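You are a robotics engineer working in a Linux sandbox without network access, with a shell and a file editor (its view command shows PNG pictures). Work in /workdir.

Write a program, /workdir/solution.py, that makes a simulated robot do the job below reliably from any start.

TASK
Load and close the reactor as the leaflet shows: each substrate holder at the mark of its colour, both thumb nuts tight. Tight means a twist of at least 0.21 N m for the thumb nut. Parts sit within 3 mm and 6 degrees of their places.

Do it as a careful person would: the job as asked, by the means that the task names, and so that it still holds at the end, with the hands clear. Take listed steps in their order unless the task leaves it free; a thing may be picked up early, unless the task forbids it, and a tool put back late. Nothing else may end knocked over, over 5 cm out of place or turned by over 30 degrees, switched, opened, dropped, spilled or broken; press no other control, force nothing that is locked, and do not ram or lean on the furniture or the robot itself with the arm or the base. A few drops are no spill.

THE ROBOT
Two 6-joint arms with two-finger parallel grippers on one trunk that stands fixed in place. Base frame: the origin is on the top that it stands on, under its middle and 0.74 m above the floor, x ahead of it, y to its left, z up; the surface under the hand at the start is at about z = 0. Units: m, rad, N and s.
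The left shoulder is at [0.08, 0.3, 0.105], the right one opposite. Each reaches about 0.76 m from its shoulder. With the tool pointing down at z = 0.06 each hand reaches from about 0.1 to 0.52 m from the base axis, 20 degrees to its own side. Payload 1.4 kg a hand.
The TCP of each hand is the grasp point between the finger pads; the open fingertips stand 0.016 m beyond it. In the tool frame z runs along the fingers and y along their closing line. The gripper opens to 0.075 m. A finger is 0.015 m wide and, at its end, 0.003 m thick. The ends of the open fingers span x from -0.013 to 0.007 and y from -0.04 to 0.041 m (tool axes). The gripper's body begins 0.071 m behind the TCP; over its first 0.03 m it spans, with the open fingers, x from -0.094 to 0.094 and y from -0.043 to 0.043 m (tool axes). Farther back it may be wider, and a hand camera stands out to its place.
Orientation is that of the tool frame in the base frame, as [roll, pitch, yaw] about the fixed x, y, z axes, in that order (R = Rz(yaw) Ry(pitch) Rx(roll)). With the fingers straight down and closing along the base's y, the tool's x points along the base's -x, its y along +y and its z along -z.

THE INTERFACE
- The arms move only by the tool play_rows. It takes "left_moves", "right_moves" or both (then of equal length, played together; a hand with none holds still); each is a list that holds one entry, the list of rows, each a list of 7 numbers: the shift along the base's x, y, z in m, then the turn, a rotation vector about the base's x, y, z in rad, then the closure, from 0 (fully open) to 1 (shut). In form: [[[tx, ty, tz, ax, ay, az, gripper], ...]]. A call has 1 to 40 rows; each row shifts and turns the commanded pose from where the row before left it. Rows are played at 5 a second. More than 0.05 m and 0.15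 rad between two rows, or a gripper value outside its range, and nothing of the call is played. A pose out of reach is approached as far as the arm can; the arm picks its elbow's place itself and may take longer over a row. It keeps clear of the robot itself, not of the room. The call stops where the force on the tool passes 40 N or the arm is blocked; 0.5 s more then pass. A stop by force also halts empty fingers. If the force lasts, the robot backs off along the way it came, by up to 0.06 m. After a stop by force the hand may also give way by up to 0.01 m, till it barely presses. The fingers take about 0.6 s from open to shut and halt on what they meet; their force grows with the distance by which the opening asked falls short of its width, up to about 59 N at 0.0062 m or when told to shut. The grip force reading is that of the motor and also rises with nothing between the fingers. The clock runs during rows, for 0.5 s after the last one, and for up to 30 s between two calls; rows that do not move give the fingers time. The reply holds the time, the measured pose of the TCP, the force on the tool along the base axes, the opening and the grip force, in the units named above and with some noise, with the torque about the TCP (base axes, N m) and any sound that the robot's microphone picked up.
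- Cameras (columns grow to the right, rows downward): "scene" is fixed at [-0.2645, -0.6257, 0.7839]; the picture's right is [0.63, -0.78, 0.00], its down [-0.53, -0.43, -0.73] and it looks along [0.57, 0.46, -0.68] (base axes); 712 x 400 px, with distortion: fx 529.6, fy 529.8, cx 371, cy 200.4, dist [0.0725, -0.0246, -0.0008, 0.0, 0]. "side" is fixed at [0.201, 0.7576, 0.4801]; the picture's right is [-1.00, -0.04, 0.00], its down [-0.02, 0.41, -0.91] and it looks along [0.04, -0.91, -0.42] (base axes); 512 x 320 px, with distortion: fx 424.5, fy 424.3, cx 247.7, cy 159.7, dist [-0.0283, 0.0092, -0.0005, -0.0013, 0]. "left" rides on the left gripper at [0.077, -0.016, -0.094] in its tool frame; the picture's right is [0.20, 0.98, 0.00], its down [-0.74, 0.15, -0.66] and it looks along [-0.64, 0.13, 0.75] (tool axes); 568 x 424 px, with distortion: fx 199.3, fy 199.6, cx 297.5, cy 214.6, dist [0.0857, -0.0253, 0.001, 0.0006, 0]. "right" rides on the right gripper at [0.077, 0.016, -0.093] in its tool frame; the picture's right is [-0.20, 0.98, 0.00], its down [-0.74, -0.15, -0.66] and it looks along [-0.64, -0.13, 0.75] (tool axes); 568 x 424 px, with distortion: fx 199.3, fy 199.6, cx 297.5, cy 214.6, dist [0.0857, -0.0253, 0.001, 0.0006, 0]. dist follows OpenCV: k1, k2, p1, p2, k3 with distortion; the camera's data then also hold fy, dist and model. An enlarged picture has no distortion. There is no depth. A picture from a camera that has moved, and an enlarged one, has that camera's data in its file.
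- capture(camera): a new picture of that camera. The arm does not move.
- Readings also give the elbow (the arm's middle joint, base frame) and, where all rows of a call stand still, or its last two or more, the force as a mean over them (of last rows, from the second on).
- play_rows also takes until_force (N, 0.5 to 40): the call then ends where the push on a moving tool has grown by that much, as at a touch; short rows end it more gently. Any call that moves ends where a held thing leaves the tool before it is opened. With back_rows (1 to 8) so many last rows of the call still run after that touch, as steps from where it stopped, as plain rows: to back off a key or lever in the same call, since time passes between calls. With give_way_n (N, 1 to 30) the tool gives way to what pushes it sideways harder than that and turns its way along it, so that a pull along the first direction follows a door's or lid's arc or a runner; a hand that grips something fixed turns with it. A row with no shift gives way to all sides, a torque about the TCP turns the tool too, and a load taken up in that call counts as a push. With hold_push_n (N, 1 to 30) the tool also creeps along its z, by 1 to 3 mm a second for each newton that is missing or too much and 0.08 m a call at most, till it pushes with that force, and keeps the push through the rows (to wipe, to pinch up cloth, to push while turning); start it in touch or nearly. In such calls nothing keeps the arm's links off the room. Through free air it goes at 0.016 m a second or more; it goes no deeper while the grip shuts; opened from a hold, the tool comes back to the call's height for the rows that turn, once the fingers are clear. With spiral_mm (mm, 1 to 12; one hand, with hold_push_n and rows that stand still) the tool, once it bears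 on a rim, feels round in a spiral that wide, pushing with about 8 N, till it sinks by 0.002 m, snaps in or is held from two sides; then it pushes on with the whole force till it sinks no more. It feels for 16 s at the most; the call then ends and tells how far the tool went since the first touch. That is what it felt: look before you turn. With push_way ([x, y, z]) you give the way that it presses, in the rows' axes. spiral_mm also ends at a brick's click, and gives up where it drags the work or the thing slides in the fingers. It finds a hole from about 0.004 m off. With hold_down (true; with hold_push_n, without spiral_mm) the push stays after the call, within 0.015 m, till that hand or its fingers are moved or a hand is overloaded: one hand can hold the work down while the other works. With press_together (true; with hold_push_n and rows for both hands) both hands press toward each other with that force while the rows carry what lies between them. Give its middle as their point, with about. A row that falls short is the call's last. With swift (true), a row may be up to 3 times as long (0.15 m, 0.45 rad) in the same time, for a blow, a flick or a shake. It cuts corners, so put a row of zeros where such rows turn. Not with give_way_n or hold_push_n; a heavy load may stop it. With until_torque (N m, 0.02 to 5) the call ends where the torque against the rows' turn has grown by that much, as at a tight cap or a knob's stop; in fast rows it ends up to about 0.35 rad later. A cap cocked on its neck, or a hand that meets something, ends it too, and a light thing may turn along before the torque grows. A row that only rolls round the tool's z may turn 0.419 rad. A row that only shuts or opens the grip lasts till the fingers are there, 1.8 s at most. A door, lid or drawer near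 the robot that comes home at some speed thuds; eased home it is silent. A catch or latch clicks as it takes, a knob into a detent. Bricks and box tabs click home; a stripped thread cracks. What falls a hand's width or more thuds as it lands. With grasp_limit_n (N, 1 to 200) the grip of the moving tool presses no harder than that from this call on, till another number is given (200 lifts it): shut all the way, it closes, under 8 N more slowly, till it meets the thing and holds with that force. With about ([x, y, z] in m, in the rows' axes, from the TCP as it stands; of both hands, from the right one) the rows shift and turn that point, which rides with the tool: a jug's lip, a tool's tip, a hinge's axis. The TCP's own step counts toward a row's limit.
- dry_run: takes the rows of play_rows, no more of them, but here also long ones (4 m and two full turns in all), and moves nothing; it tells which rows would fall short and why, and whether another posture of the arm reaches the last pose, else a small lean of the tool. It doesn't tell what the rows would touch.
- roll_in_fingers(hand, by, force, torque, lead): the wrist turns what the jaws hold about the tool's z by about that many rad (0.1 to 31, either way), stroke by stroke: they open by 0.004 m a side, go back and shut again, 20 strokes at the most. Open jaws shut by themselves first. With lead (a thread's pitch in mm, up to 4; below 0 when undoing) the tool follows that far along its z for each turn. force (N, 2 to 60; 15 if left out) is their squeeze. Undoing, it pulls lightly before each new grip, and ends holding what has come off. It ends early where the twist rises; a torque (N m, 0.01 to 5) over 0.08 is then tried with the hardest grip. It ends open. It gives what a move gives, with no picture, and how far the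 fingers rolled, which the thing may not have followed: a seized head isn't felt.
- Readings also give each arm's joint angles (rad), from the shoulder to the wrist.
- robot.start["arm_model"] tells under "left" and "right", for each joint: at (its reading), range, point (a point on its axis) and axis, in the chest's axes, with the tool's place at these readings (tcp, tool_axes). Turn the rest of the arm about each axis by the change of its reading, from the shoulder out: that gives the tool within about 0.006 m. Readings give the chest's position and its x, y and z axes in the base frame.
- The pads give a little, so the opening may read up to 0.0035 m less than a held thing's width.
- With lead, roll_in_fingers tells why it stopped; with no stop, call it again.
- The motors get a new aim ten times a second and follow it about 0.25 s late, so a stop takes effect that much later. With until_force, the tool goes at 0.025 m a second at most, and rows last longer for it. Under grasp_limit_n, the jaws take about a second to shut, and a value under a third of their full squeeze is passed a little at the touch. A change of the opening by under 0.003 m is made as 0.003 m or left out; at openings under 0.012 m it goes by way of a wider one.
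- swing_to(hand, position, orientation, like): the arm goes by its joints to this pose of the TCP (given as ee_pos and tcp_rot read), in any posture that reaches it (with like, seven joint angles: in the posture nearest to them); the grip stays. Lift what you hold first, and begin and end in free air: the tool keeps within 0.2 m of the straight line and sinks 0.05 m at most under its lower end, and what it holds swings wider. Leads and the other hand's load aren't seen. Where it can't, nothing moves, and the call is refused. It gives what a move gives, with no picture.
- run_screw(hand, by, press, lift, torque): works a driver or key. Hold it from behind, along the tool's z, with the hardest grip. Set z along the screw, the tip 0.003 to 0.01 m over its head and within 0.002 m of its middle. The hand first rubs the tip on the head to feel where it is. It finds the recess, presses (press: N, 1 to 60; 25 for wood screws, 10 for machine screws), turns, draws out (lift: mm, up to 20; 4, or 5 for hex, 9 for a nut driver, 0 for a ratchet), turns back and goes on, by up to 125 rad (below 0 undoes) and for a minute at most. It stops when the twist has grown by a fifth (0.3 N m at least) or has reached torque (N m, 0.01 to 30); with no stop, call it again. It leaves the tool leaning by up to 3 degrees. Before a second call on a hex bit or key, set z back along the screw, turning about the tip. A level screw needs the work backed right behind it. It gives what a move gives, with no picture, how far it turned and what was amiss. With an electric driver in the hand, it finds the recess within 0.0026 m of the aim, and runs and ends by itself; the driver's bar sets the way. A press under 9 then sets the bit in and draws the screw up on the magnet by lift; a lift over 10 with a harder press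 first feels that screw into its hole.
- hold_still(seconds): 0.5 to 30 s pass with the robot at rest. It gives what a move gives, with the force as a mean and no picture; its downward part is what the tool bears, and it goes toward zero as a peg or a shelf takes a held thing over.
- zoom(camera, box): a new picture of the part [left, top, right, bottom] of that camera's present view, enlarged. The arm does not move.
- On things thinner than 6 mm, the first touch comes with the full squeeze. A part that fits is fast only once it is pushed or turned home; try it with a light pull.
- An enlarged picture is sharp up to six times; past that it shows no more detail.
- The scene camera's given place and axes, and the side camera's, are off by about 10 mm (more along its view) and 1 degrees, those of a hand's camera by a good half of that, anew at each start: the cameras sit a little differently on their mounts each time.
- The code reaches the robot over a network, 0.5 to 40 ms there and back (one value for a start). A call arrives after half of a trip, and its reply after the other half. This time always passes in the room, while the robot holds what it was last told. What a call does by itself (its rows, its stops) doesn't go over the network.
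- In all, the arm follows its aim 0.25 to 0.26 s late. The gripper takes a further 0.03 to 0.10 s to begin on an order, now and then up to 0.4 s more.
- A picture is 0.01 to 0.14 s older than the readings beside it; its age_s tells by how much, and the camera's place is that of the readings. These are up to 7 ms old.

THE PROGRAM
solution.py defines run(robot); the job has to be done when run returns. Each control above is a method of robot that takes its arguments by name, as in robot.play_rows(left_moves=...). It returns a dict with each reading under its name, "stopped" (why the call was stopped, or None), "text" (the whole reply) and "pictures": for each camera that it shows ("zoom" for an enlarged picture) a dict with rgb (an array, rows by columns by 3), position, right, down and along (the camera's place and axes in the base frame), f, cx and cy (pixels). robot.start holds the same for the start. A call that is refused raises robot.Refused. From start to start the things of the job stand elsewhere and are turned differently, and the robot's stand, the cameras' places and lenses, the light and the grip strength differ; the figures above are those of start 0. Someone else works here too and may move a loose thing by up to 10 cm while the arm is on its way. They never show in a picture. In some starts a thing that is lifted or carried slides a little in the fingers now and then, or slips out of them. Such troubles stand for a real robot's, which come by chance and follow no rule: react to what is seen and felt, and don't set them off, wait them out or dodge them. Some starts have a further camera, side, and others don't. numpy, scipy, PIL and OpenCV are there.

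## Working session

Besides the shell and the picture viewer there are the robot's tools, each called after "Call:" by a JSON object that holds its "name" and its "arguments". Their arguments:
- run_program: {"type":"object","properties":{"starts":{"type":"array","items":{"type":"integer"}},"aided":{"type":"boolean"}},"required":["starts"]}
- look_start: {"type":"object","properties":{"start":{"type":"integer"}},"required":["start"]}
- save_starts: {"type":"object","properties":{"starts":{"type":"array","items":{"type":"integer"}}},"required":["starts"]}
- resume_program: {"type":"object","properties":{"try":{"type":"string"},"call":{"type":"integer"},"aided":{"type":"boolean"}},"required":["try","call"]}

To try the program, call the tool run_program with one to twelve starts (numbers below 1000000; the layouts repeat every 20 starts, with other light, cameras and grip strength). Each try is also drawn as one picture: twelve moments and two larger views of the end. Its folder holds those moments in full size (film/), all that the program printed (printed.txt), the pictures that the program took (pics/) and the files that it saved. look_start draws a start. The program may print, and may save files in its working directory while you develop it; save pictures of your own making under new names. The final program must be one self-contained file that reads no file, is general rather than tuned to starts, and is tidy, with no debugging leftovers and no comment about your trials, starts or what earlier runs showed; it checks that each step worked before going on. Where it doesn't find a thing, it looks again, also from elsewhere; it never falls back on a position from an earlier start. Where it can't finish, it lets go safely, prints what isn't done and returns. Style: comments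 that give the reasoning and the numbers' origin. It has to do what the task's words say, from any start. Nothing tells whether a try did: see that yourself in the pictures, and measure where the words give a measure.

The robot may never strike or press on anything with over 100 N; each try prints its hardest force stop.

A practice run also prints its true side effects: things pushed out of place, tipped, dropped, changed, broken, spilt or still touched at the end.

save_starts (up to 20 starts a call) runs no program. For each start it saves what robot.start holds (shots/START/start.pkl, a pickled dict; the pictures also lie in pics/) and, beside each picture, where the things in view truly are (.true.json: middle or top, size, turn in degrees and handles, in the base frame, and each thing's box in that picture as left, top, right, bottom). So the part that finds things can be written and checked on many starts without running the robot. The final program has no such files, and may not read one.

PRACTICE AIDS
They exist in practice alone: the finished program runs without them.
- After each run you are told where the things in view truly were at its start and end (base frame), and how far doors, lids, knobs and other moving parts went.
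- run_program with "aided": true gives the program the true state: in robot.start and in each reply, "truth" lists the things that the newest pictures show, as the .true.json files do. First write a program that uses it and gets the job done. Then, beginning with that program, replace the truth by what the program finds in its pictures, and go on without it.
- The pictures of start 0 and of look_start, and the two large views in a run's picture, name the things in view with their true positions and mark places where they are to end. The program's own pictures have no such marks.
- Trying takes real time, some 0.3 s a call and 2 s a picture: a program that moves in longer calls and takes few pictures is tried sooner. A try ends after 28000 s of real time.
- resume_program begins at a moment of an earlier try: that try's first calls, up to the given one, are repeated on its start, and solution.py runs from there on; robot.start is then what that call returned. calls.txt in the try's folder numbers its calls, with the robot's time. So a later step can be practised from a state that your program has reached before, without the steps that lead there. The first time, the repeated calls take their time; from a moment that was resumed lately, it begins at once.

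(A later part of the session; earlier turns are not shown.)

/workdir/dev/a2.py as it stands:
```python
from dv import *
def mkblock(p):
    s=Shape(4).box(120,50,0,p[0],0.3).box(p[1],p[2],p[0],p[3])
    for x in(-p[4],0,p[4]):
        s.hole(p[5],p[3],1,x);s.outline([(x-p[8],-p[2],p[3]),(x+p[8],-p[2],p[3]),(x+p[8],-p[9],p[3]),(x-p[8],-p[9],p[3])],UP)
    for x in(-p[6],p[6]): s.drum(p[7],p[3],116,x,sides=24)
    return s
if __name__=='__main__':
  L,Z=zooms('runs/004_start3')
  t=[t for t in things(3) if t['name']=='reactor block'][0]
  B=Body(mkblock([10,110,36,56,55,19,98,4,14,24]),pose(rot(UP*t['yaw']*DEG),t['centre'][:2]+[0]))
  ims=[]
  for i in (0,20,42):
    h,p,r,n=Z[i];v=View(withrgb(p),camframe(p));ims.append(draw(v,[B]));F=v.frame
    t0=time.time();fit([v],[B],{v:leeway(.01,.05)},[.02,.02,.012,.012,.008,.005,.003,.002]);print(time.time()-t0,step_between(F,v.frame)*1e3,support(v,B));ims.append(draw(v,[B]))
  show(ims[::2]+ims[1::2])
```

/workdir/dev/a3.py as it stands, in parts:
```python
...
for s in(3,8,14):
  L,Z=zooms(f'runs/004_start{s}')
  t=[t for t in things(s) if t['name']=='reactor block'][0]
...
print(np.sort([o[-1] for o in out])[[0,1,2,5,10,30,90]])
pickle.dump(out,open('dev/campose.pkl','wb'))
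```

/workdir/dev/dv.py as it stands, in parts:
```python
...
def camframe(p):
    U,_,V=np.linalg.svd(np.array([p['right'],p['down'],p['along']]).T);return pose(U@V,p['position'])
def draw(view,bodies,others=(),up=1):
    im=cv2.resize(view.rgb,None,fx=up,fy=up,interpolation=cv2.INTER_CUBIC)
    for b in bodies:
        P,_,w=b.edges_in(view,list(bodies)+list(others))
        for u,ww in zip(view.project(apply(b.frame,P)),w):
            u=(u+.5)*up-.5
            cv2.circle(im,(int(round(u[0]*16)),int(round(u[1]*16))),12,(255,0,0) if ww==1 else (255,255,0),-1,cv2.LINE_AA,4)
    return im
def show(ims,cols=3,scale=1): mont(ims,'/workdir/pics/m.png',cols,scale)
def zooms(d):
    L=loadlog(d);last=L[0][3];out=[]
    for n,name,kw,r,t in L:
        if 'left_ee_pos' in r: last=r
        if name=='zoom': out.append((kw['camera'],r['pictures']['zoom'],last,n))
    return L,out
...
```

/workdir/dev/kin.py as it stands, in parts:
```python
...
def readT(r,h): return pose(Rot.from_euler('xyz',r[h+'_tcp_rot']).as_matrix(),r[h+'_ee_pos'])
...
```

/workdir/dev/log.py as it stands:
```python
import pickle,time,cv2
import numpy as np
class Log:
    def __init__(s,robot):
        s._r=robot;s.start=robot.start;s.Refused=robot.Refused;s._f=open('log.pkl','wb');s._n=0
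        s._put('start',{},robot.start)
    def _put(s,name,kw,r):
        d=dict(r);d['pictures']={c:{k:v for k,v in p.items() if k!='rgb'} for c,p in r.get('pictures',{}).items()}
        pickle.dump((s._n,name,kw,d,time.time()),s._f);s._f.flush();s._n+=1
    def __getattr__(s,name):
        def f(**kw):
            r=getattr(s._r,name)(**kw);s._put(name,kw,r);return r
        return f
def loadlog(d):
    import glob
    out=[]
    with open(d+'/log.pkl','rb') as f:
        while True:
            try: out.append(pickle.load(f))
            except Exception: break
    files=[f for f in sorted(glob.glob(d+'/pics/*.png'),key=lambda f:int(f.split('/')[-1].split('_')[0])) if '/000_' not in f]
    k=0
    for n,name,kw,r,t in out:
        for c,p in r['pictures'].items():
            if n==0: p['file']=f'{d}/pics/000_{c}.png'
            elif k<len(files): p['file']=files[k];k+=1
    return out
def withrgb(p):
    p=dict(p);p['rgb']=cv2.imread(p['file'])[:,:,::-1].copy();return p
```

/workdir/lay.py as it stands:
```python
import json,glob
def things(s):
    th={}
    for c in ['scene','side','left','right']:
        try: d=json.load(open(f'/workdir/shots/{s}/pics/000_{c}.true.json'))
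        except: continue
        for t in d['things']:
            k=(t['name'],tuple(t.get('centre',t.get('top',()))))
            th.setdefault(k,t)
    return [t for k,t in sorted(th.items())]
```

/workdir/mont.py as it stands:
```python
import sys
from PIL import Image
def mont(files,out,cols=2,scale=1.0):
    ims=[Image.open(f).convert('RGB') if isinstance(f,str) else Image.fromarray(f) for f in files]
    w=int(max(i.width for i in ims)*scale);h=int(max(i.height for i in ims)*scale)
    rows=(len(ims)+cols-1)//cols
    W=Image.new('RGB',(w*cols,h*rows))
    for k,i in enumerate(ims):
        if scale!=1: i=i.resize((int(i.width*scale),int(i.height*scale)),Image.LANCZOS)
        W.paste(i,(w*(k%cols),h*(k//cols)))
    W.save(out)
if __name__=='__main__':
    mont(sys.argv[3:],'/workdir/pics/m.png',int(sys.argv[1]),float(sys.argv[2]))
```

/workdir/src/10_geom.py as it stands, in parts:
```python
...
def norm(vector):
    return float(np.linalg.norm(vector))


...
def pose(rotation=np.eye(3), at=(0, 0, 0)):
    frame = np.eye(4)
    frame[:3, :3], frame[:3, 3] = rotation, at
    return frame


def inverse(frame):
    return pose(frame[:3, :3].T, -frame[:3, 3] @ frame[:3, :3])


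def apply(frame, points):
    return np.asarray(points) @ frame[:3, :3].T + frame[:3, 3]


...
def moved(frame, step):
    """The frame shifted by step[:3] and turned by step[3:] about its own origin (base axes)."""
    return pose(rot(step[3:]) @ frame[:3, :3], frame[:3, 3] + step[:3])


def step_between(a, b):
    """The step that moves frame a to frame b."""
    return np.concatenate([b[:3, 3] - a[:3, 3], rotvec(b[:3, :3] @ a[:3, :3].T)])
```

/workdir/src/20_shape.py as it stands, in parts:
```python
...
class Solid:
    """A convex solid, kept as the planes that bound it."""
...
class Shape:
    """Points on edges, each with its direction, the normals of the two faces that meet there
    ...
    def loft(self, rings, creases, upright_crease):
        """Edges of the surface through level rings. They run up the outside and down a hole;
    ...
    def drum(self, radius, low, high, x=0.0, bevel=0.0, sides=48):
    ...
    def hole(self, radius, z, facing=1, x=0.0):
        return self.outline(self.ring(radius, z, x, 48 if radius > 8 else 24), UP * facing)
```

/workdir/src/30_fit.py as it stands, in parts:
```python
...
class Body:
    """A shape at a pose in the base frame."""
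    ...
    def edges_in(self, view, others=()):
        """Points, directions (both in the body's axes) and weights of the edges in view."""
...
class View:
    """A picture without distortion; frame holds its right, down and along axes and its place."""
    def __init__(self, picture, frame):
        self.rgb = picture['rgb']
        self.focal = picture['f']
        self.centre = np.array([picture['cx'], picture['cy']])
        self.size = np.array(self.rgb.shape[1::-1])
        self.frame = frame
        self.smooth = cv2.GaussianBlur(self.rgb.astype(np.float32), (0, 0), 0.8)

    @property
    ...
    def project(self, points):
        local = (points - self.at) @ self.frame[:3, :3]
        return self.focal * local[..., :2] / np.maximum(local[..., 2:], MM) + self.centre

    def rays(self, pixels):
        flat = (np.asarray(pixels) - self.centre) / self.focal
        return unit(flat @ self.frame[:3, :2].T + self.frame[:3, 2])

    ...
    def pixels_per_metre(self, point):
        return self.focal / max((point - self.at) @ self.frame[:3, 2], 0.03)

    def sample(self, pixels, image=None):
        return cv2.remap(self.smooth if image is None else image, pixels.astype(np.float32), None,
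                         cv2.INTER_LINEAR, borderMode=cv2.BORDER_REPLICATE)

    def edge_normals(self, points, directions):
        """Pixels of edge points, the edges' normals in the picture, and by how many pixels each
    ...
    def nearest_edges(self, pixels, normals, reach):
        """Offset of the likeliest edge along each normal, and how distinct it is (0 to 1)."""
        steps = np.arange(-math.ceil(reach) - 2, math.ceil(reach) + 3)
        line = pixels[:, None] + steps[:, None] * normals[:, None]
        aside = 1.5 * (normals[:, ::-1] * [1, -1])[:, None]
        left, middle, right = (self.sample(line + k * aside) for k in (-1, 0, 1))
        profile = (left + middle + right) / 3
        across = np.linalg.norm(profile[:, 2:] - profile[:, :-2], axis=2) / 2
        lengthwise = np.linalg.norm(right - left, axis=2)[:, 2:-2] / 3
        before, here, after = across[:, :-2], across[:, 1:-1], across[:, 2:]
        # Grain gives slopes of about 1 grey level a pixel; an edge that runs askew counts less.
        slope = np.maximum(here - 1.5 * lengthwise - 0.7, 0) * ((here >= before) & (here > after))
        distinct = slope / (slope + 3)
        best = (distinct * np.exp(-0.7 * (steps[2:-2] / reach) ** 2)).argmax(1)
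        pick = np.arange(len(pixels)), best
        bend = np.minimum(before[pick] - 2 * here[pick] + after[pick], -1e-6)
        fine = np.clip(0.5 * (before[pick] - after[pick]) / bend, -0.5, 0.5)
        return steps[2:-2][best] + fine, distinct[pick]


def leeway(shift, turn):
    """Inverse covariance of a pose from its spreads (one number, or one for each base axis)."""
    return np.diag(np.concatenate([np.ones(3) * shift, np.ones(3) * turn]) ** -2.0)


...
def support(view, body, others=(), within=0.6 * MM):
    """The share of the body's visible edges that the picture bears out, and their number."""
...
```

```bash
cd /workdir; cat > dev/a7.py <<'E'
from dv import *
from a2 import mkblock
S=mkblock([10.1,110.1,35.2,56.2,56,18.25,98,3.92,14,24])
D=pickle.load(open('dev/campose.pkl','rb'))
for s in(3,8,14):
  L,Z=zooms(f'runs/004_start{s}')
  t=[t for t in things(s) if t['name']=='reactor block'][0]
  F0=pose(rot(UP*t['yaw']*DEG),t['centre'][:2]+[0]);B=Body(S,F0)
  for hand in('left','right'):
    V=[]
    for h,pic,r,n in Z:
        m=[x for x in D if x[0]==s and x[1]==h==hand and np.allclose(x[2],camframe(pic)) and x[-1]>.7]
        if m: v=View(withrgb(pic),m[0][3]);v.f0=v.focal;v.c0=v.centre;V.append(v)
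    p=np.zeros(3)
    for it in range(5):
        n=3 if it<4 else 7
        H=np.eye(n)*1e-3;g=np.zeros(n);rs=[]
        for v in V:
            v.focal=v.f0*(1+p[0]);v.centre=v.c0+v.f0*p[1:3]
            fit([v],[B],{v:leeway(.1,.5)},[.0015,.001])
            P,T,w=B.edges_in(v);W=apply(B.frame,P);u,nn,rate=v.edge_normals(W,T@B.frame[:3,:3].T)
            o,d=v.nearest_edges(u,nn,1.5);x=(u-v.centre)/v.focal
            Jm=np.c_[((u-v.centre)*nn).sum(1),v.f0*nn,(u-v.centre)[:,1]*nn[:,1],((u-v.centre)*nn).sum(1)*(x*x).sum(1),nn][:,:n]
            Jm=np.c_[Jm,rate,np.cross(W-B.at,rate)];tr=w*d/(1+(o/.75)**2)**2;Hs=Jm.T@(Jm*tr[:,None]);gs=Jm.T@(o*tr);rs+=list(np.abs(o[d>.3]))
            X=Hs[:n,n:]@np.linalg.inv(Hs[n:,n:]);H+=Hs[:n,:n]-X@Hs[n:,:n];g+=gs[:n]-X@gs[n:]
        if it==0: r0=np.median(rs)
        if n==3: p=p+np.linalg.solve(H,g)
    print(s,hand,'df,dcx,dcy (1e-3)',p*1e3,'extra',np.linalg.solve(H,g)*[1e3,1e3,1e3,1e3,1e3,1,1],round(r0,3),round(np.median(rs),3))
E
python3 dev/a7.py
```

```text
3 left df,dcx,dcy (1e-3) [-5.32 -6.71 -3.02] extra [-2.62  2.76  4.5   0.03 -2.37 -0.7  -1.56] 0.198 0.191
3 right df,dcx,dcy (1e-3) [ -1.85   2.06 -10.42] extra [-2.06 12.53  9.81 -2.5  -3.29 -5.31 -1.99] 0.222 0.188
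8 left df,dcx,dcy (1e-3) [-3.23 -3.55 -3.68] extra [-1.93  3.39 11.54 -0.48 -1.72 -1.25 -4.56] 0.196 0.189
8 right df,dcx,dcy (1e-3) [-0.12  2.41 -6.45] extra [-0.34  9.4   7.89 -1.53 -1.23 -4.12 -2.31] 0.19 0.17
14 left df,dcx,dcy (1e-3) [ -0.52  -1.   -12.35] extra [ -1.06 -10.35  -2.42  -1.85  -1.85   4.88   2.68] 0.211 0.172
14 right df,dcx,dcy (1e-3) [-1.96  3.83 -0.7 ] extra [-4.3  -1.19  6.73  0.64 -3.06  0.16 -2.61] 0.221 0.222
```

```bash
cd /workdir; cat > dev/a8.py <<'E'
from dv import *
def cmp(a,z):
    a=withrgb(a);z=withrgb(z);h,w=z['rgb'].shape[:2]
    Ka=np.array([[a['f'],0,a['cx']],[0,a.get('fy',a['f']),a['cy']],[0,0,1]]);Kz=np.array([[z['f'],0,z['cx']],[0,z['f'],z['cy']],[0,0,1]])
    m=cv2.initUndistortRectifyMap(Ka,np.array(a.get('dist',np.zeros(5))),None,Kz,(w,h),cv2.CV_32FC1)
    A=cv2.remap(a['rgb'][:,:,1].astype('f4')**2,*m,cv2.INTER_CUBIC);k=z['f']/a['f'];Z=cv2.GaussianBlur(z['rgb'][:,:,1].astype('f4')**2,(0,0),k*.6)
    cc,M=cv2.findTransformECC(A,Z,np.eye(2,3,dtype='f4'),cv2.MOTION_AFFINE,(3,100,1e-7))
    print(z['rgb'].shape,round(z['f']/199.3,2),z['cx'],z['cy'],'shift at mid',(M@[w/2,h/2,1]-[w/2,h/2]),'scale',(np.diag(M)-1)*1e3,round(cc,4))
L=loadlog('runs/003_start0')
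for i in(178,184): cmp(L[i][3]['pictures']['left'],L[i+1][3]['pictures']['zoom'])
L,Z=zooms('runs/005_start15')
for i in range(20,67):
    if L[Z[i][3]][2]['box']==[0,0,568,424]and i%3==0: cmp(Z[i][1],Z[i+1][1]);print(Z[i][1]['f'],Z[i][1]['cx'],Z[i][1]['cy'])
import json
def lj(f): d=json.load(open(f+'.json'));d['file']=f+'.png';return d
for k in('005','008','010','011'): cmp(lj('runs/002_start0/pics/000_scene'),lj(f'runs/002_start0/pics/{k}_zoom'))
L,Z=zooms('runs/004_start3')
for z in Z[:8]: print(L[z[3]][2]['box'],z[1]['f'],z[1]['cx'],z[1]['cy'])
E
python3 dev/a8.py
```

```text
(421, 568, 3) 2.84 277.4 209.6 shift at mid [0.97 0.12] scale [-1.1  -0.23] 0.9962
(421, 568, 3) 2.84 277.4 209.6 shift at mid [0.83 0.32] scale [-1.05  2.26] 0.9961
(421, 568, 3) 2.25 283.1 143.7 shift at mid [0.54 0.34] scale [0.36 1.44] 0.9981
198.1 302.9 216.2
(421, 568, 3) 2.25 283.1 143.7 shift at mid [0.52 0.47] scale [1.49 3.3 ] 0.9972
198.1 302.9 216.2
(421, 568, 3) 2.25 283.1 143.7 shift at mid [0.5  0.46] scale [0.38 0.31] 0.997
198.1 302.9 216.2
(421, 568, 3) 2.25 283.1 143.7 shift at mid [0.51 0.57] scale [0.57 1.03] 0.9966
198.1 302.9 216.2
(398, 712, 3) 9.76 -623.7 326.3 shift at mid [1.9  1.32] scale [ 7.72 -0.65] 0.8412
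(398, 712, 3) 8.22 -413.5 92.9 shift at mid [0.91 0.85] scale [ 2.49 -2.96] 0.8841
(398, 712, 3) 7.35 30.4 -108.6 shift at mid [-3.45 -1.59] scale [27.58  7.98] 0.965
(398, 712, 3) 9.21 643.8 312.4 shift at mid [0.35 1.2 ] scale [-11.07   3.13] 0.8924
[104, 38, 318, 214] 499.9 488.7 422.6
[167, 9, 325, 211] 440.2 393.6 429.1
[208, 0, 358, 223] 398.2 312.0 404.4
[150, 0, 329, 230] 385.8 391.2 391.4
[237, 0, 394, 224] 396.6 249.4 402.5
[192, 64, 307, 231] 520.1 406.4 378.4
[29, 82, 249, 226] 553.1 698.4 372.7
[12, 88, 244, 228] 522.5 703.9 353.9
```

```bash
cd /workdir; sed -i "s/self.centre = np.array(\[picture\['cx'\], picture\['cy'\]\])/self.centre = np.array([picture['cx'], picture['cy']]) - 0.5  # given from the pixels' corner/" src/30_fit.py
python3 dev/a7.py
sed "s/^S=mkblock/_w=withrgb\ndef withrgb(p):\n    p=_w(p);p['rgb']=(p['rgb']\/255.)**2*255*1.3;return p\nS=mkblock/" dev/a7.py > dev/a7b.py; python3 dev/a7b.py
sed "s/^p=\[10/_w=withrgb\ndef withrgb(p):\n    p=_w(p);p['rgb']=(p['rgb']\/255.)**2*255*1.3;return p\np=[10/; s/campose.pkl/campose2.pkl/" dev/a3.py > dev/a3b.py; python3 dev/a3b.py | tail -2;  python3 dev/a3.py | tail -2; python3 dev/a6.py | head -1
```

```text
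3 left df,dcx,dcy (1e-3) [-5.23 -5.85 -2.17] extra [-2.65  2.23  4.23  0.02 -2.39 -0.42 -1.41] 0.198 0.189
3 right df,dcx,dcy (1e-3) [-2.11  3.06 -9.57] extra [-2.   11.99  9.39 -2.46 -3.29 -5.08 -1.78] 0.219 0.188
8 left df,dcx,dcy (1e-3) [-3.17 -2.53 -2.69] extra [-1.96  2.88 11.08 -0.49 -1.72 -1.01 -4.34] 0.194 0.19
8 right df,dcx,dcy (1e-3) [-0.08  3.38 -5.46] extra [-0.28  8.69  7.3  -1.63 -1.27 -3.78 -1.96] 0.188 0.171
14 left df,dcx,dcy (1e-3) [ -0.1   -0.45 -10.16] extra [ -0.86 -14.14   2.8   -2.7   -2.31   6.6    1.02] 0.206 0.175
14 right df,dcx,dcy (1e-3) [-1.89  4.64  0.14] extra [-4.3  -1.49  6.54  0.64 -3.05  0.35 -2.51] 0.219 0.223
3 left df,dcx,dcy (1e-3) [-4.68 -4.37 -1.36] extra [-2.19  1.21  3.7   0.29 -1.82  0.01 -1.4 ] 0.184 0.176
3 right df,dcx,dcy (1e-3) [ -1.79   2.1  -10.42] extra [-1.3   9.82 16.68 -2.71 -2.85 -4.12 -4.62] 0.208 0.192
8 left df,dcx,dcy (1e-3) [-2.09 -1.92 -1.3 ] extra [-1.48 -3.54 10.94 -0.49 -1.23  1.82 -4.43] 0.17 0.166
8 right df,dcx,dcy (1e-3) [-0.01  3.29 -3.97] extra [-0.25  8.42  9.89 -1.62 -1.29 -3.68 -3.06] 0.182 0.169
14 left df,dcx,dcy (1e-3) [ 1.52 -1.24 -6.69] extra [-1.07 -9.79  4.05 -2.45 -2.27  4.6   0.25] 0.175 0.151
14 right df,dcx,dcy (1e-3) [-0.99  4.74  1.27] extra [-2.86  0.04  9.07 -0.03 -2.12 -0.1  -3.58] 0.196 0.194
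[ 10.27 110.09  35.17  56.42  56.    18.29  98.     3.96  14.1   23.97] +- [0.05 0.02 0.01 0.03 0.   0.01 0.   0.01 0.03 0.02] med px 0.1774669587612152
[0.48 0.7  0.72 0.75 0.77 0.79 0.86]
[ 10.18 110.14  35.23  56.29  56.    18.21  98.     3.92  14.04  24.03] +- [0.05 0.02 0.01 0.03 0.   0.01 0.   0.01 0.03 0.02] med px 0.200857013463974
[0.47 0.6  0.76 0.79 0.79 0.82 0.87]
{'off': 30.73, 'mt': 5.19, 'mr': 6.42, 'bt': 7.92, 'br': 7.76, 'lt': 0.02, 'lr': 0.02, 'sag': 34.62, 'lin': 0.92, 'dirn': 1.13, 'bl': 0.81, 'tcpr': 0.15, 's2': 0.02, 'jn': 0.37, 'nt': 0.24, 'nr': 0.02, 'n_blockrot': 4.4, 'n_depth': 0.96, 'n_tcprot': 0.02, 'q0.5J': 0.02, 'q0.5T': 0.19, 'q0.5R': 0.06, 'q1.5J': 0.75, 'q1.5T': 0.59, 'q1.5R': 1.26, 'p0.04J': 0.02, 'p0.04T': 0.02, 'p0.04R': 0.03, 'p0.1J': 0.02, 'p0.1T': 0.02, 'p0.1R': 1.61, 'p0.25J': 0.91, 'p0.25T': 0.84, 'p0.25R': 0.1}
```

```bash
cd /workdir; python3 - <<'E'
s=open('src/30_fit.py').read()
s=s.replace("""        self.smooth = cv2.GaussianBlur(self.rgb.astype(np.float32), (0, 0), 0.8)
""","""        # A lens blurs light, not grey levels: only in light does an edge keep its place.
        self.light = cv2.GaussianBlur(self.rgb.astype(np.float32) ** 2, (0, 0), 0.8)
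""").replace("self.smooth if","self.light if")
s=s.replace("""        slope = np.maximum(here - 1.5 * lengthwise - 0.7, 0) * ((here >= before) & (here > after))
""","""        slope = (here - 1.5 * lengthwise) / (2 * np.sqrt(profile[:, 2:-2].mean(2) + 25))
        slope = np.maximum(slope - 0.7, 0) * ((here >= before) & (here > after))
""")
open('src/30_fit.py','w').write(s)
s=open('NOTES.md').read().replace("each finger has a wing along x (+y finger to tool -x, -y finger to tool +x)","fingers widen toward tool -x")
s+="""Error model (found): joint offsets sd 30 mrad (j4-6 up to 90), cam mount 5mm/7mrad, base 8mm/8mrad, little sag; rest <1.5mm. Single block view has ~4 mrad (about block) + 1mm depth noise. cx,cy are from pixel corner (-0.5).
Block (mm): plate 240x100x10; body 220x70.4, top z 56.2; bores x=0,+-56 r18.35; studs x=+-98 r4 top 116; marks x+-14, y -24..-35 (blue x=-56, orange, green +56 in starts seen).
src/10_geom,20_shape,30_fit written (View, Body, fit, support). dev/dv.py = dev helpers (draw, show, zooms, shape_ba).
"""
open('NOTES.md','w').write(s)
E
cat > dev/a9.py <<'E'
from dv import *
import kin
def mkfing(p,w):
    # p: ztip, then per ring (z,xmin,xmax,yin,yout)
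    s=Shape(1.5)
    R=np.array(p).reshape(-1,5)
    for sg in(1,-1):
        rings=[]
        for z,x0,x1,y0,y1 in R[::-1]:
            a,b=sorted((sg*(w/2+y0),sg*(w/2+y1)));rings.append([(x1,b,z),(x0,b,z),(x0,a,z),(x1,a,z)])
        s.loft(rings,[None]+[0]*(len(R)-1),0)
        for a,b in zip(rings,rings[1:]): s.solids.append(Solid(np.vstack([a,b])*MM))
    return s
P0=[16,-7.5,7,0,1.5, 0,-16,7,0,5, -28,-32,7,1,20, -50,-45,7,2,20]
if __name__=='__main__':
  L,Z=zooms('runs/005_start15');ims=[]
  for i in(21,25,31,1,5,9):
    h,p,r,n=Z[i];v=View(withrgb(p),camframe(p));v.rgb=(255*(v.rgb/255)**.55).astype('u1')
    B=Body(mkfing(P0,r['left_width']*1e3),kin.readT(r,'left'));ims.append(draw(v,[B]))
  show(ims)
E
python3 dev/a9.py
```

```text
(no output)
```

View /workdir/pics/m.png

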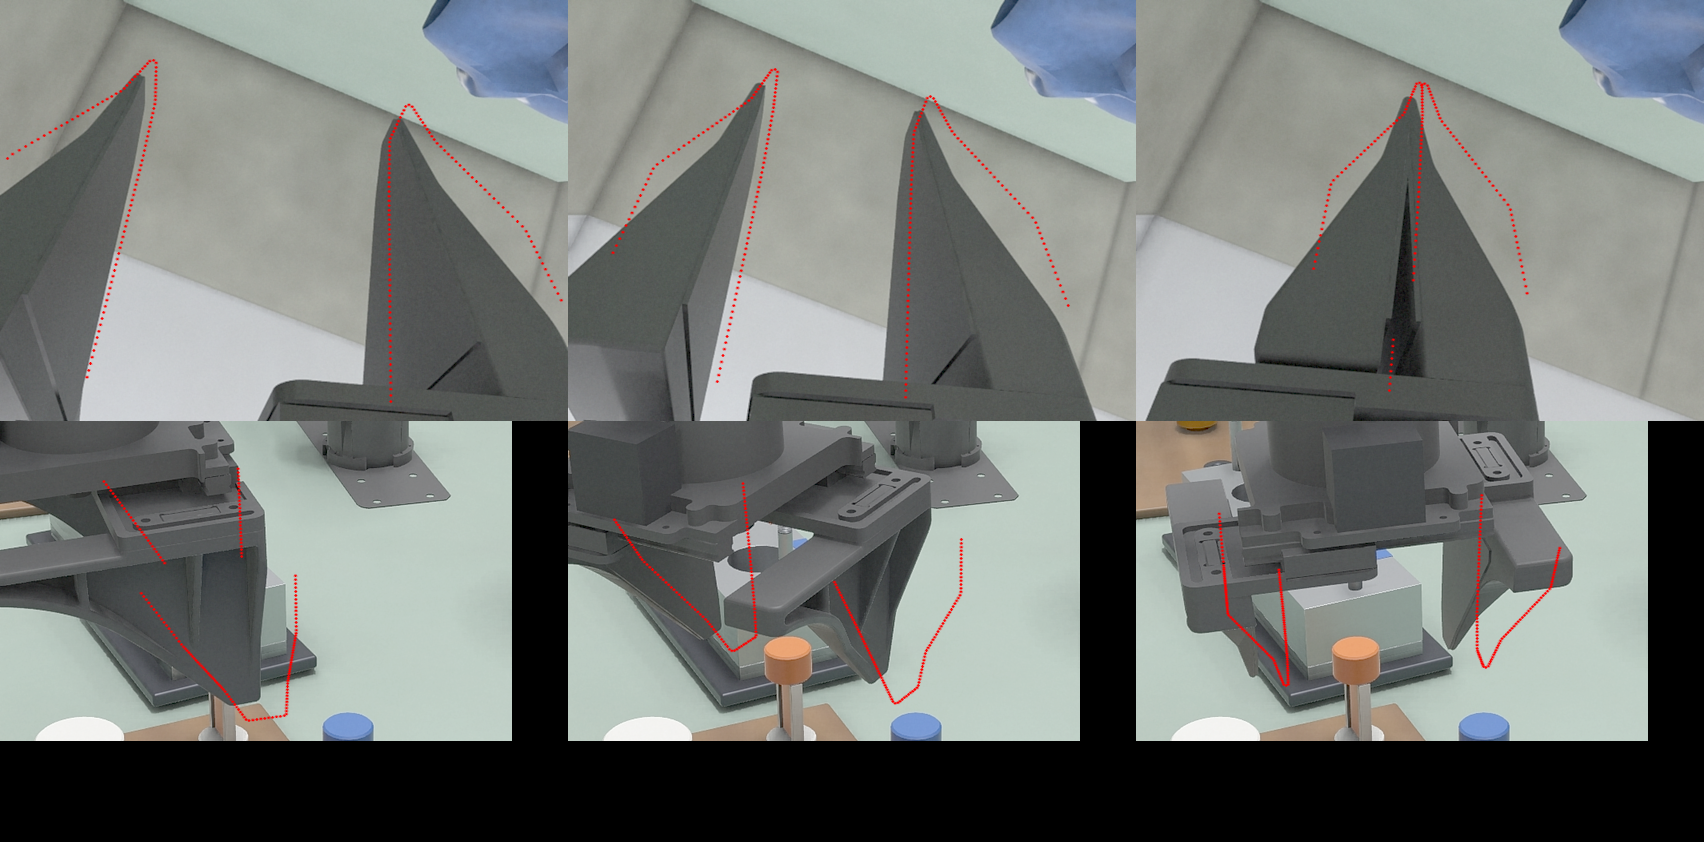

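```bash
cd /workdir; cat >> dev/dv.py <<'E'
def ba2(mk,p,prior,groups,reaches,lee=leeway(.01,.015)):
    """groups: [frame,[(view,arg)...]] ; frame is refined in place (group[0])"""
    p=np.array(p,float);p0=p.copy();F0=[g[0] for g in groups];n=len(p);prior=np.ones(n)*prior
    for it,reach in enumerate(reaches):
        N=n+6*len(groups);H=np.zeros((N,N));g=np.zeros(N);H[:n,:n]=np.diag(prior**-2.)*(1e6 if it<2 else 1);g[:n]=H[:n,:n]@(p0-p);cache={};rs=[]
        for gi,G in enumerate(groups):
            sl=slice(n+6*gi,n+6*gi+6);le=G[2] if len(G)>2 else lee;H[sl,sl]=le;g[sl]=le@step_between(G[0],F0[gi])
            for v,arg in G[1]:
                if arg not in cache:
                    S=mk(p,arg);D=[]
                    for k in range(n):
                        for e in(1e-4,-1e-4):
                            q=p.copy();q[k]+=e;E=mk(q,arg).edges
                            if len(E)==len(S.edges): D.append((E[:,:3]-S.edges[:,:3])/e);break
                        else: D.append(S.edges[:,:3]*0)
                    cache[arg]=S,np.array(D),{tuple(e[:6]):i for i,e in enumerate(S.edges)}
                S,D,key=cache[arg];b=Body(S,G[0]);P,T,w=b.edges_in(v)
                if len(P)<6: continue
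                idx=[key[tuple(np.r_[a,c])] for a,c in zip(P,T)]
                W=apply(b.frame,P);u,nn,rate=v.edge_normals(W,T@b.frame[:3,:3].T)
                wd=max(1.5,reach*v.pixels_per_metre(b.at));o,d=v.nearest_edges(u,nn,wd)
                Jm=np.zeros((len(P),N));Jm[:,:n]=np.einsum('kni,ni->nk',D[:,idx],rate@b.frame[:3,:3]);Jm[:,sl]=np.c_[rate,np.cross(W-b.at,rate)]
                tr=w*d/(1+(o/wd/.7)**2)**2/max(1.5,wd/3)**2;H+=Jm.T@(Jm*tr[:,None]);g+=Jm.T@(o*tr);rs+=list(np.abs(o[d>.3]))
        x=np.linalg.solve(H,g);p=p+x[:n]
        for gi,G in enumerate(groups): G[0]=moved(G[0],x[n+6*gi:n+6*gi+6])
    print(p,'\n+-',np.sqrt(np.diag(np.linalg.inv(H))[:n]),'med px',np.median(rs),[step_between(a,G[0])*1e3 for a,G in zip(F0,groups)][:4]);return p
E
cat > dev/a10.py <<'E'
from dv import *
import kin
from a9 import mkfing
L,Z=zooms('runs/005_start15')
P0=[16,-7,7,0,1.5, 0,-16,7,0,5, -28,-36,7,1,14, -48,-55,7,2,20]
pr=[.01,3,.01,.01,1, 5,5,2,.5,2, 5,8,2,1,4, 4,8,2,1,4]
G=[]
for hand in('left','right'):
    vs=[]
    for i,(h,p,r,n) in enumerate(Z):
        if h==hand and L[n][2]['box']==[170,150,426,342]:
            g=L[n-2][2][h+'_moves'][0][0][6];print(g,r[h+'_width'],end='; ')
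            if g<.9: vs.append((View(withrgb(p),inverse(kin.readT(r,h))@camframe(p)),75*(1-g)))
    G.append([np.eye(4),vs])
for i,tip in((1,[241,281]),(5,[878-568,259]),(9,[1452-1136,227])):
    h,p,r,n=Z[i];v=View(withrgb(p),inverse(kin.readT(r,'left'))@camframe(p));P=np.array([0,.038,.016])
    G.append([pose(at=v.at+v.rays(tip)*norm(P-v.at)-P),[(v,75.)],leeway(.005,.05)])
p=ba2(mkfing,P0,pr,G,[.005,.004,.004,.003,.003,.003,.002,.002,.002,.001,.001,.001,.0006,.0006,.0006])
ims=[]
for g,k in((0,0),(0,3),(1,0),(2,0),(3,0),(4,0)):
    v,w=G[g][1][k];v.rgb=(255*(v.rgb/255)**.55).astype('u1');ims.append(draw(v,[Body(mkfing(p,w),G[g][0])]))
show(ims);pickle.dump([g[0] for g in G],open('dev/fing.pkl','wb'))
E
python3 dev/a10.py
```

```text
0 0.0749; 0.2 0.0601; 0.4 0.045; 0.6 0.0299; 0.8 0.0151; 1 0.0; 0 0.0749; 0.2 0.0601; 0.4 0.045; 0.6 0.0299; 0.8 0.0151; 1 0.0; [ 16.    -5.17   7.    -0.     2.85 -10.27 -27.41   7.22   0.66   7.54 -20.85 -36.83   7.55   1.45  11.63 -45.41 -58.73   7.84   2.93  21.95] 
+- [0.01 0.28 0.01 0.01 0.08 0.45 0.6  0.28 0.05 0.12 2.61 2.33 0.35 0.17 1.08 3.35 3.11 0.55 0.22 1.41] med px 0.1669183447957039 [array([-4.8 , -2.82, -1.42, -2.28, 12.02, -1.7 ]), array([ 1.45, -4.1 ,  0.48, -7.01, 15.76, -3.65]), array([  1.74,   0.3 ,   0.61, -57.28, -24.38,  66.29]), array([  1.27,  -4.41,   1.18, -39.19, -54.18, -41.69])]
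```

View /workdir/pics/m.png

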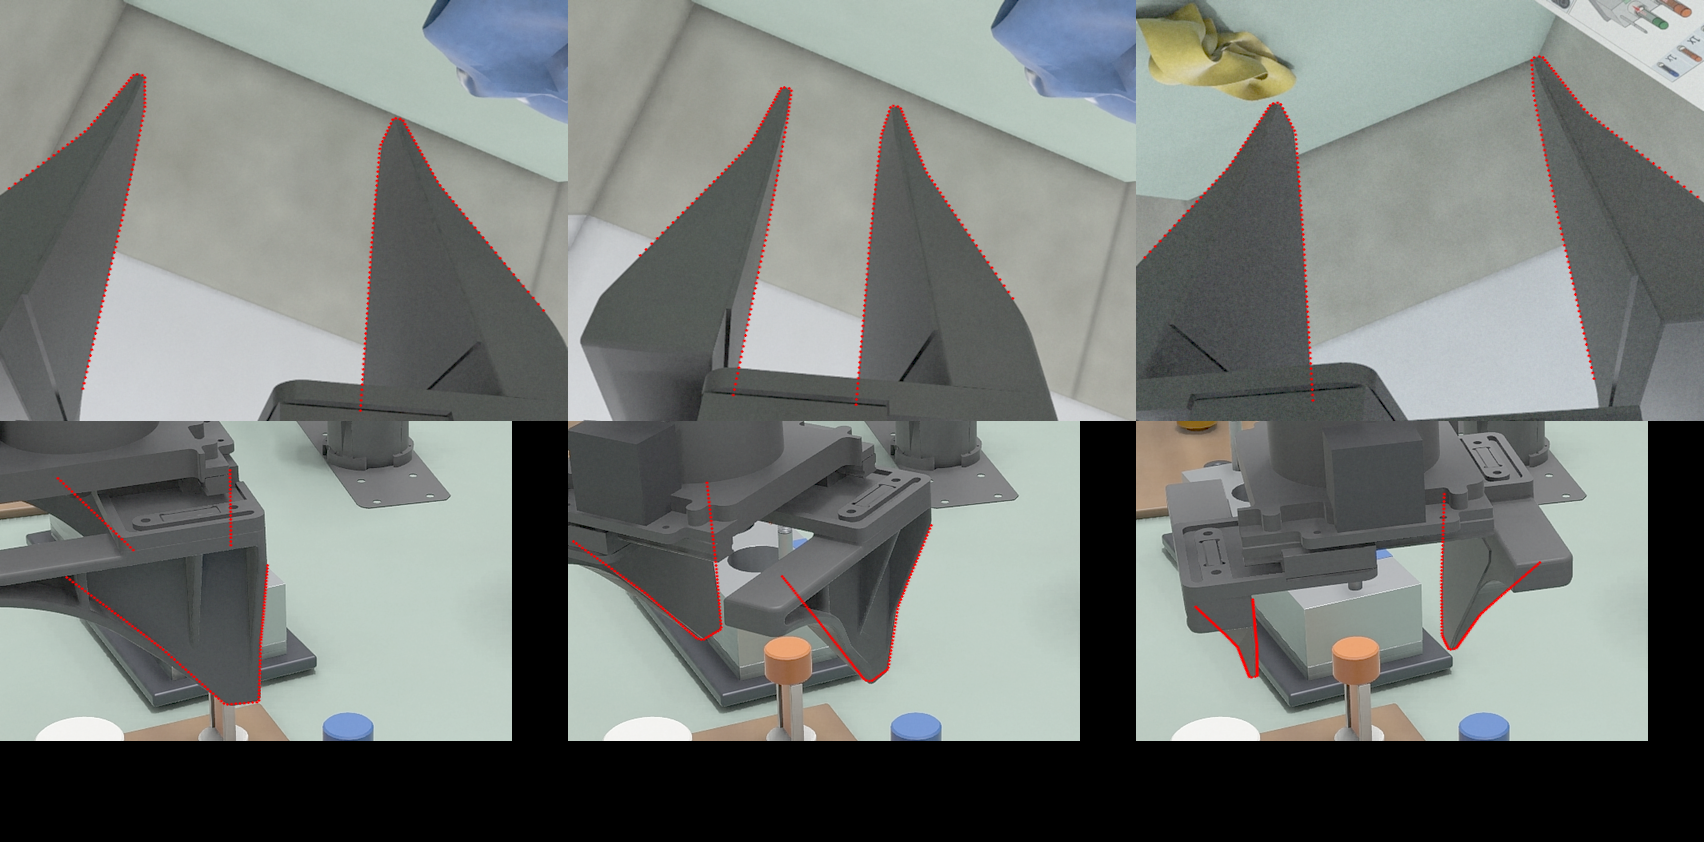

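```bash
cd /workdir; sed -i 's/^P0=.*/P0=[16,-5.2,7,0,2.85, -10.3,-27.8,7,0.66,7.5, -46,-60,7,2.9,22]/; s/^pr=.*/pr=[.01,3,.01,.01,1, 5,5,.01,.5,2, .01,8,.01,1,4]/' dev/a10.py; python3 dev/a10.py | cut -c1-250
cat > dev/a11.py <<'E'
from dv import *
L,Z=zooms('runs/005_start15');tr=L[0][3]['truth']
mk={'white liner':(lambda p,a:Shape(2).drum(p[0],-p[1]/2,p[1]/2,bevel=p[2]).hole(p[3],p[1]/2),[18,52,.7,14],[.001,2,1,2]),
'liner lid':(lambda p,a:Shape(2).drum(p[0],-p[1]/2,p[1]/2,bevel=p[2]),[22,25,.8],[.001,2,1]),
'blue substrate holder':(lambda p,a:Shape(2).drum(p[0],-30,-30+p[1],bevel=p[2]).drum(p[3],30-p[4],30,bevel=p[5]),[13,5,.8,11.5,14,.8],[2,2,1,2,3,1]),
'thumb nut':(lambda p,a:Shape(2).drum(p[0],8.5-p[1],8.5,sides=12).hole(p[2],8.5),[16,12,4.2],[.001,3,1]),
'disc spring pack':(lambda p,a:Shape(2).drum(p[0],-p[1]/2,p[1]/2).hole(p[2],p[1]/2),[11,12,5.5],[.001,2,1]),
'clamp bar':(lambda p,a:Shape(3).box(p[0],p[1],-p[2]/2,p[2]/2).hole(p[3],p[2]/2,1,p[4]).hole(p[3],p[2]/2,1,-p[4]),[114,17,7,5,98],[2,2,1,1,.001])}
ims=[]
for name,(m,p,pr) in mk.items():
    t=[t for t in tr if t['name']==name][0];G=[]
    for i,(h,pic,r,n) in enumerate(Z):
        if h=='side' or L[n][2]['box'] in([0,0,568,424],[170,150,426,342]): continue
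        v=View(withrgb(pic),camframe(pic));c=np.array(t['centre'])
        d=[norm(v.project(np.array(x['centre']))-v.size/2) for x in tr]
        if name=='clamp bar':
            if not(h=='right' and pic['f']<450): continue
        elif tr[np.argmin(d)] is not t: continue
        best=(0,);rng=np.random.default_rng(0);S=m(p,0)
        for k in range(40):
            B=Body(S,pose(rot(UP*(t['yaw']*DEG+(rng.uniform(0,1) if 'nut' in name else 0))),c+rng.normal(0,.005,3)));fit([v],[B],{B:leeway(.01,.05)},[.006,.004,.003,.002,.001,.001,.0006]);q=support(v,B)[0]
            if q>best[0]: best=(q,B.frame)
        print(name,i,round(best[0],2),end='; ')
        if best[0]>.6: G.append([best[1],[(v,0)],leeway(.01,.1)])
    print();p=ba2(m,p,pr,G,[.001]*5+[.0005]*4+[.0003]*2)
    g=G[0] if 'holder' not in name else G[-1];ims.append(draw(g[1][0][0],[Body(m(p,0),g[0])]))
show(ims)
E
python3 dev/a11.py | cut -c1-130
```

```text
0 0.0749; 0.2 0.0601; 0.4 0.045; 0.6 0.0299; 0.8 0.0151; 1 0.0; 0 0.0749; 0.2 0.0601; 0.4 0.045; 0.6 0.0299; 0.8 0.0151; 1 0.0; [ 16.    -5.05   7.    -0.     2.87 -11.01 -28.88   7.     0.79   7.65 -46.   -60.58   7.     3.08  22.21] 
+- [0.01 0.25 0.01 0.01 0.07 0.31 0.37 0.01 0.04 0.1  0.01 0.47 0.01 0.07 0.18] med px 0.18332646787166595 [array([-4.67, -2.81, -1.42, -1.93, -1.35, -1.48]), array([ 1.59, -4.12,  0.47, -7.55,  2.01, -4.07]), array([ -1.5 ,  -1.72,  -0.52,  25.76,  
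white liner 32 1.0; white liner 33 1.0; white liner 34 0.94; 
[18.   49.93  0.04 13.93] 
+- [0.   0.4  0.13 0.04] med px 0.1093088835477829 [array([ -0.15,  -0.01,   0.71,   0.49,   5.64, -16.27]), array([  0.43,   0.27
liner lid 38 0.97; liner lid 39 1.0; liner lid 40 0.99; 
[22.   25.52  0.77] 
+- [0.   1.26 0.65] med px 0.10462193191051483 [array([ 0.14,  0.01, -0.47, -0.49, -5.41, 12.76]), array([  0.12,   0.03,  -0.2 , 
blue substrate holder 35 0.91; blue substrate holder 36 1.0; blue substrate holder 37 0.73; 
[12.84  6.86  0.38 11.78 15.92  0.88] 
+- [0.2  1.31 0.69 0.2  1.09 0.59] med px 0.19954583048820496 [array([ 1.31, -0.76, -3.42,  9.77, 15.74, -0.78]), array([-0.19,  0
thumb nut 65 0.97; thumb nut 66 1.0; thumb nut 67 0.99; 
[16.   12.59  4.36] 
+- [0.   0.3  0.03] med px 0.17840957641601562 [array([ 0.2 , -0.13, -0.5 ,  6.9 , -5.93, 66.37]), array([ -0.25,  -0.11,  -0.03, 
disc spring pack 62 1.0; disc spring pack 63 1.0; disc spring pack 64 0.99; 
[11.   12.08  5.6 ] 
+- [0.   0.18 0.04] med px 0.18413591384887695 [array([ 0.07, -0.03, -0.27, -0.87,  1.81, -2.8 ]), array([ 0.01,  0.03, -0.16,  0.
clamp bar 59 0.95; clamp bar 60 0.84; clamp bar 61 0.92; 
[113.71  16.86   6.32   5.09  98.  ] 
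+- [0.17 0.11 0.45 0.08 0.  ] med px 0.11941909417510033 [array([-0.22, -0.34,  1.01,  6.69, -2.69,  2.27]), array([-0.15, -0.5 , 
```

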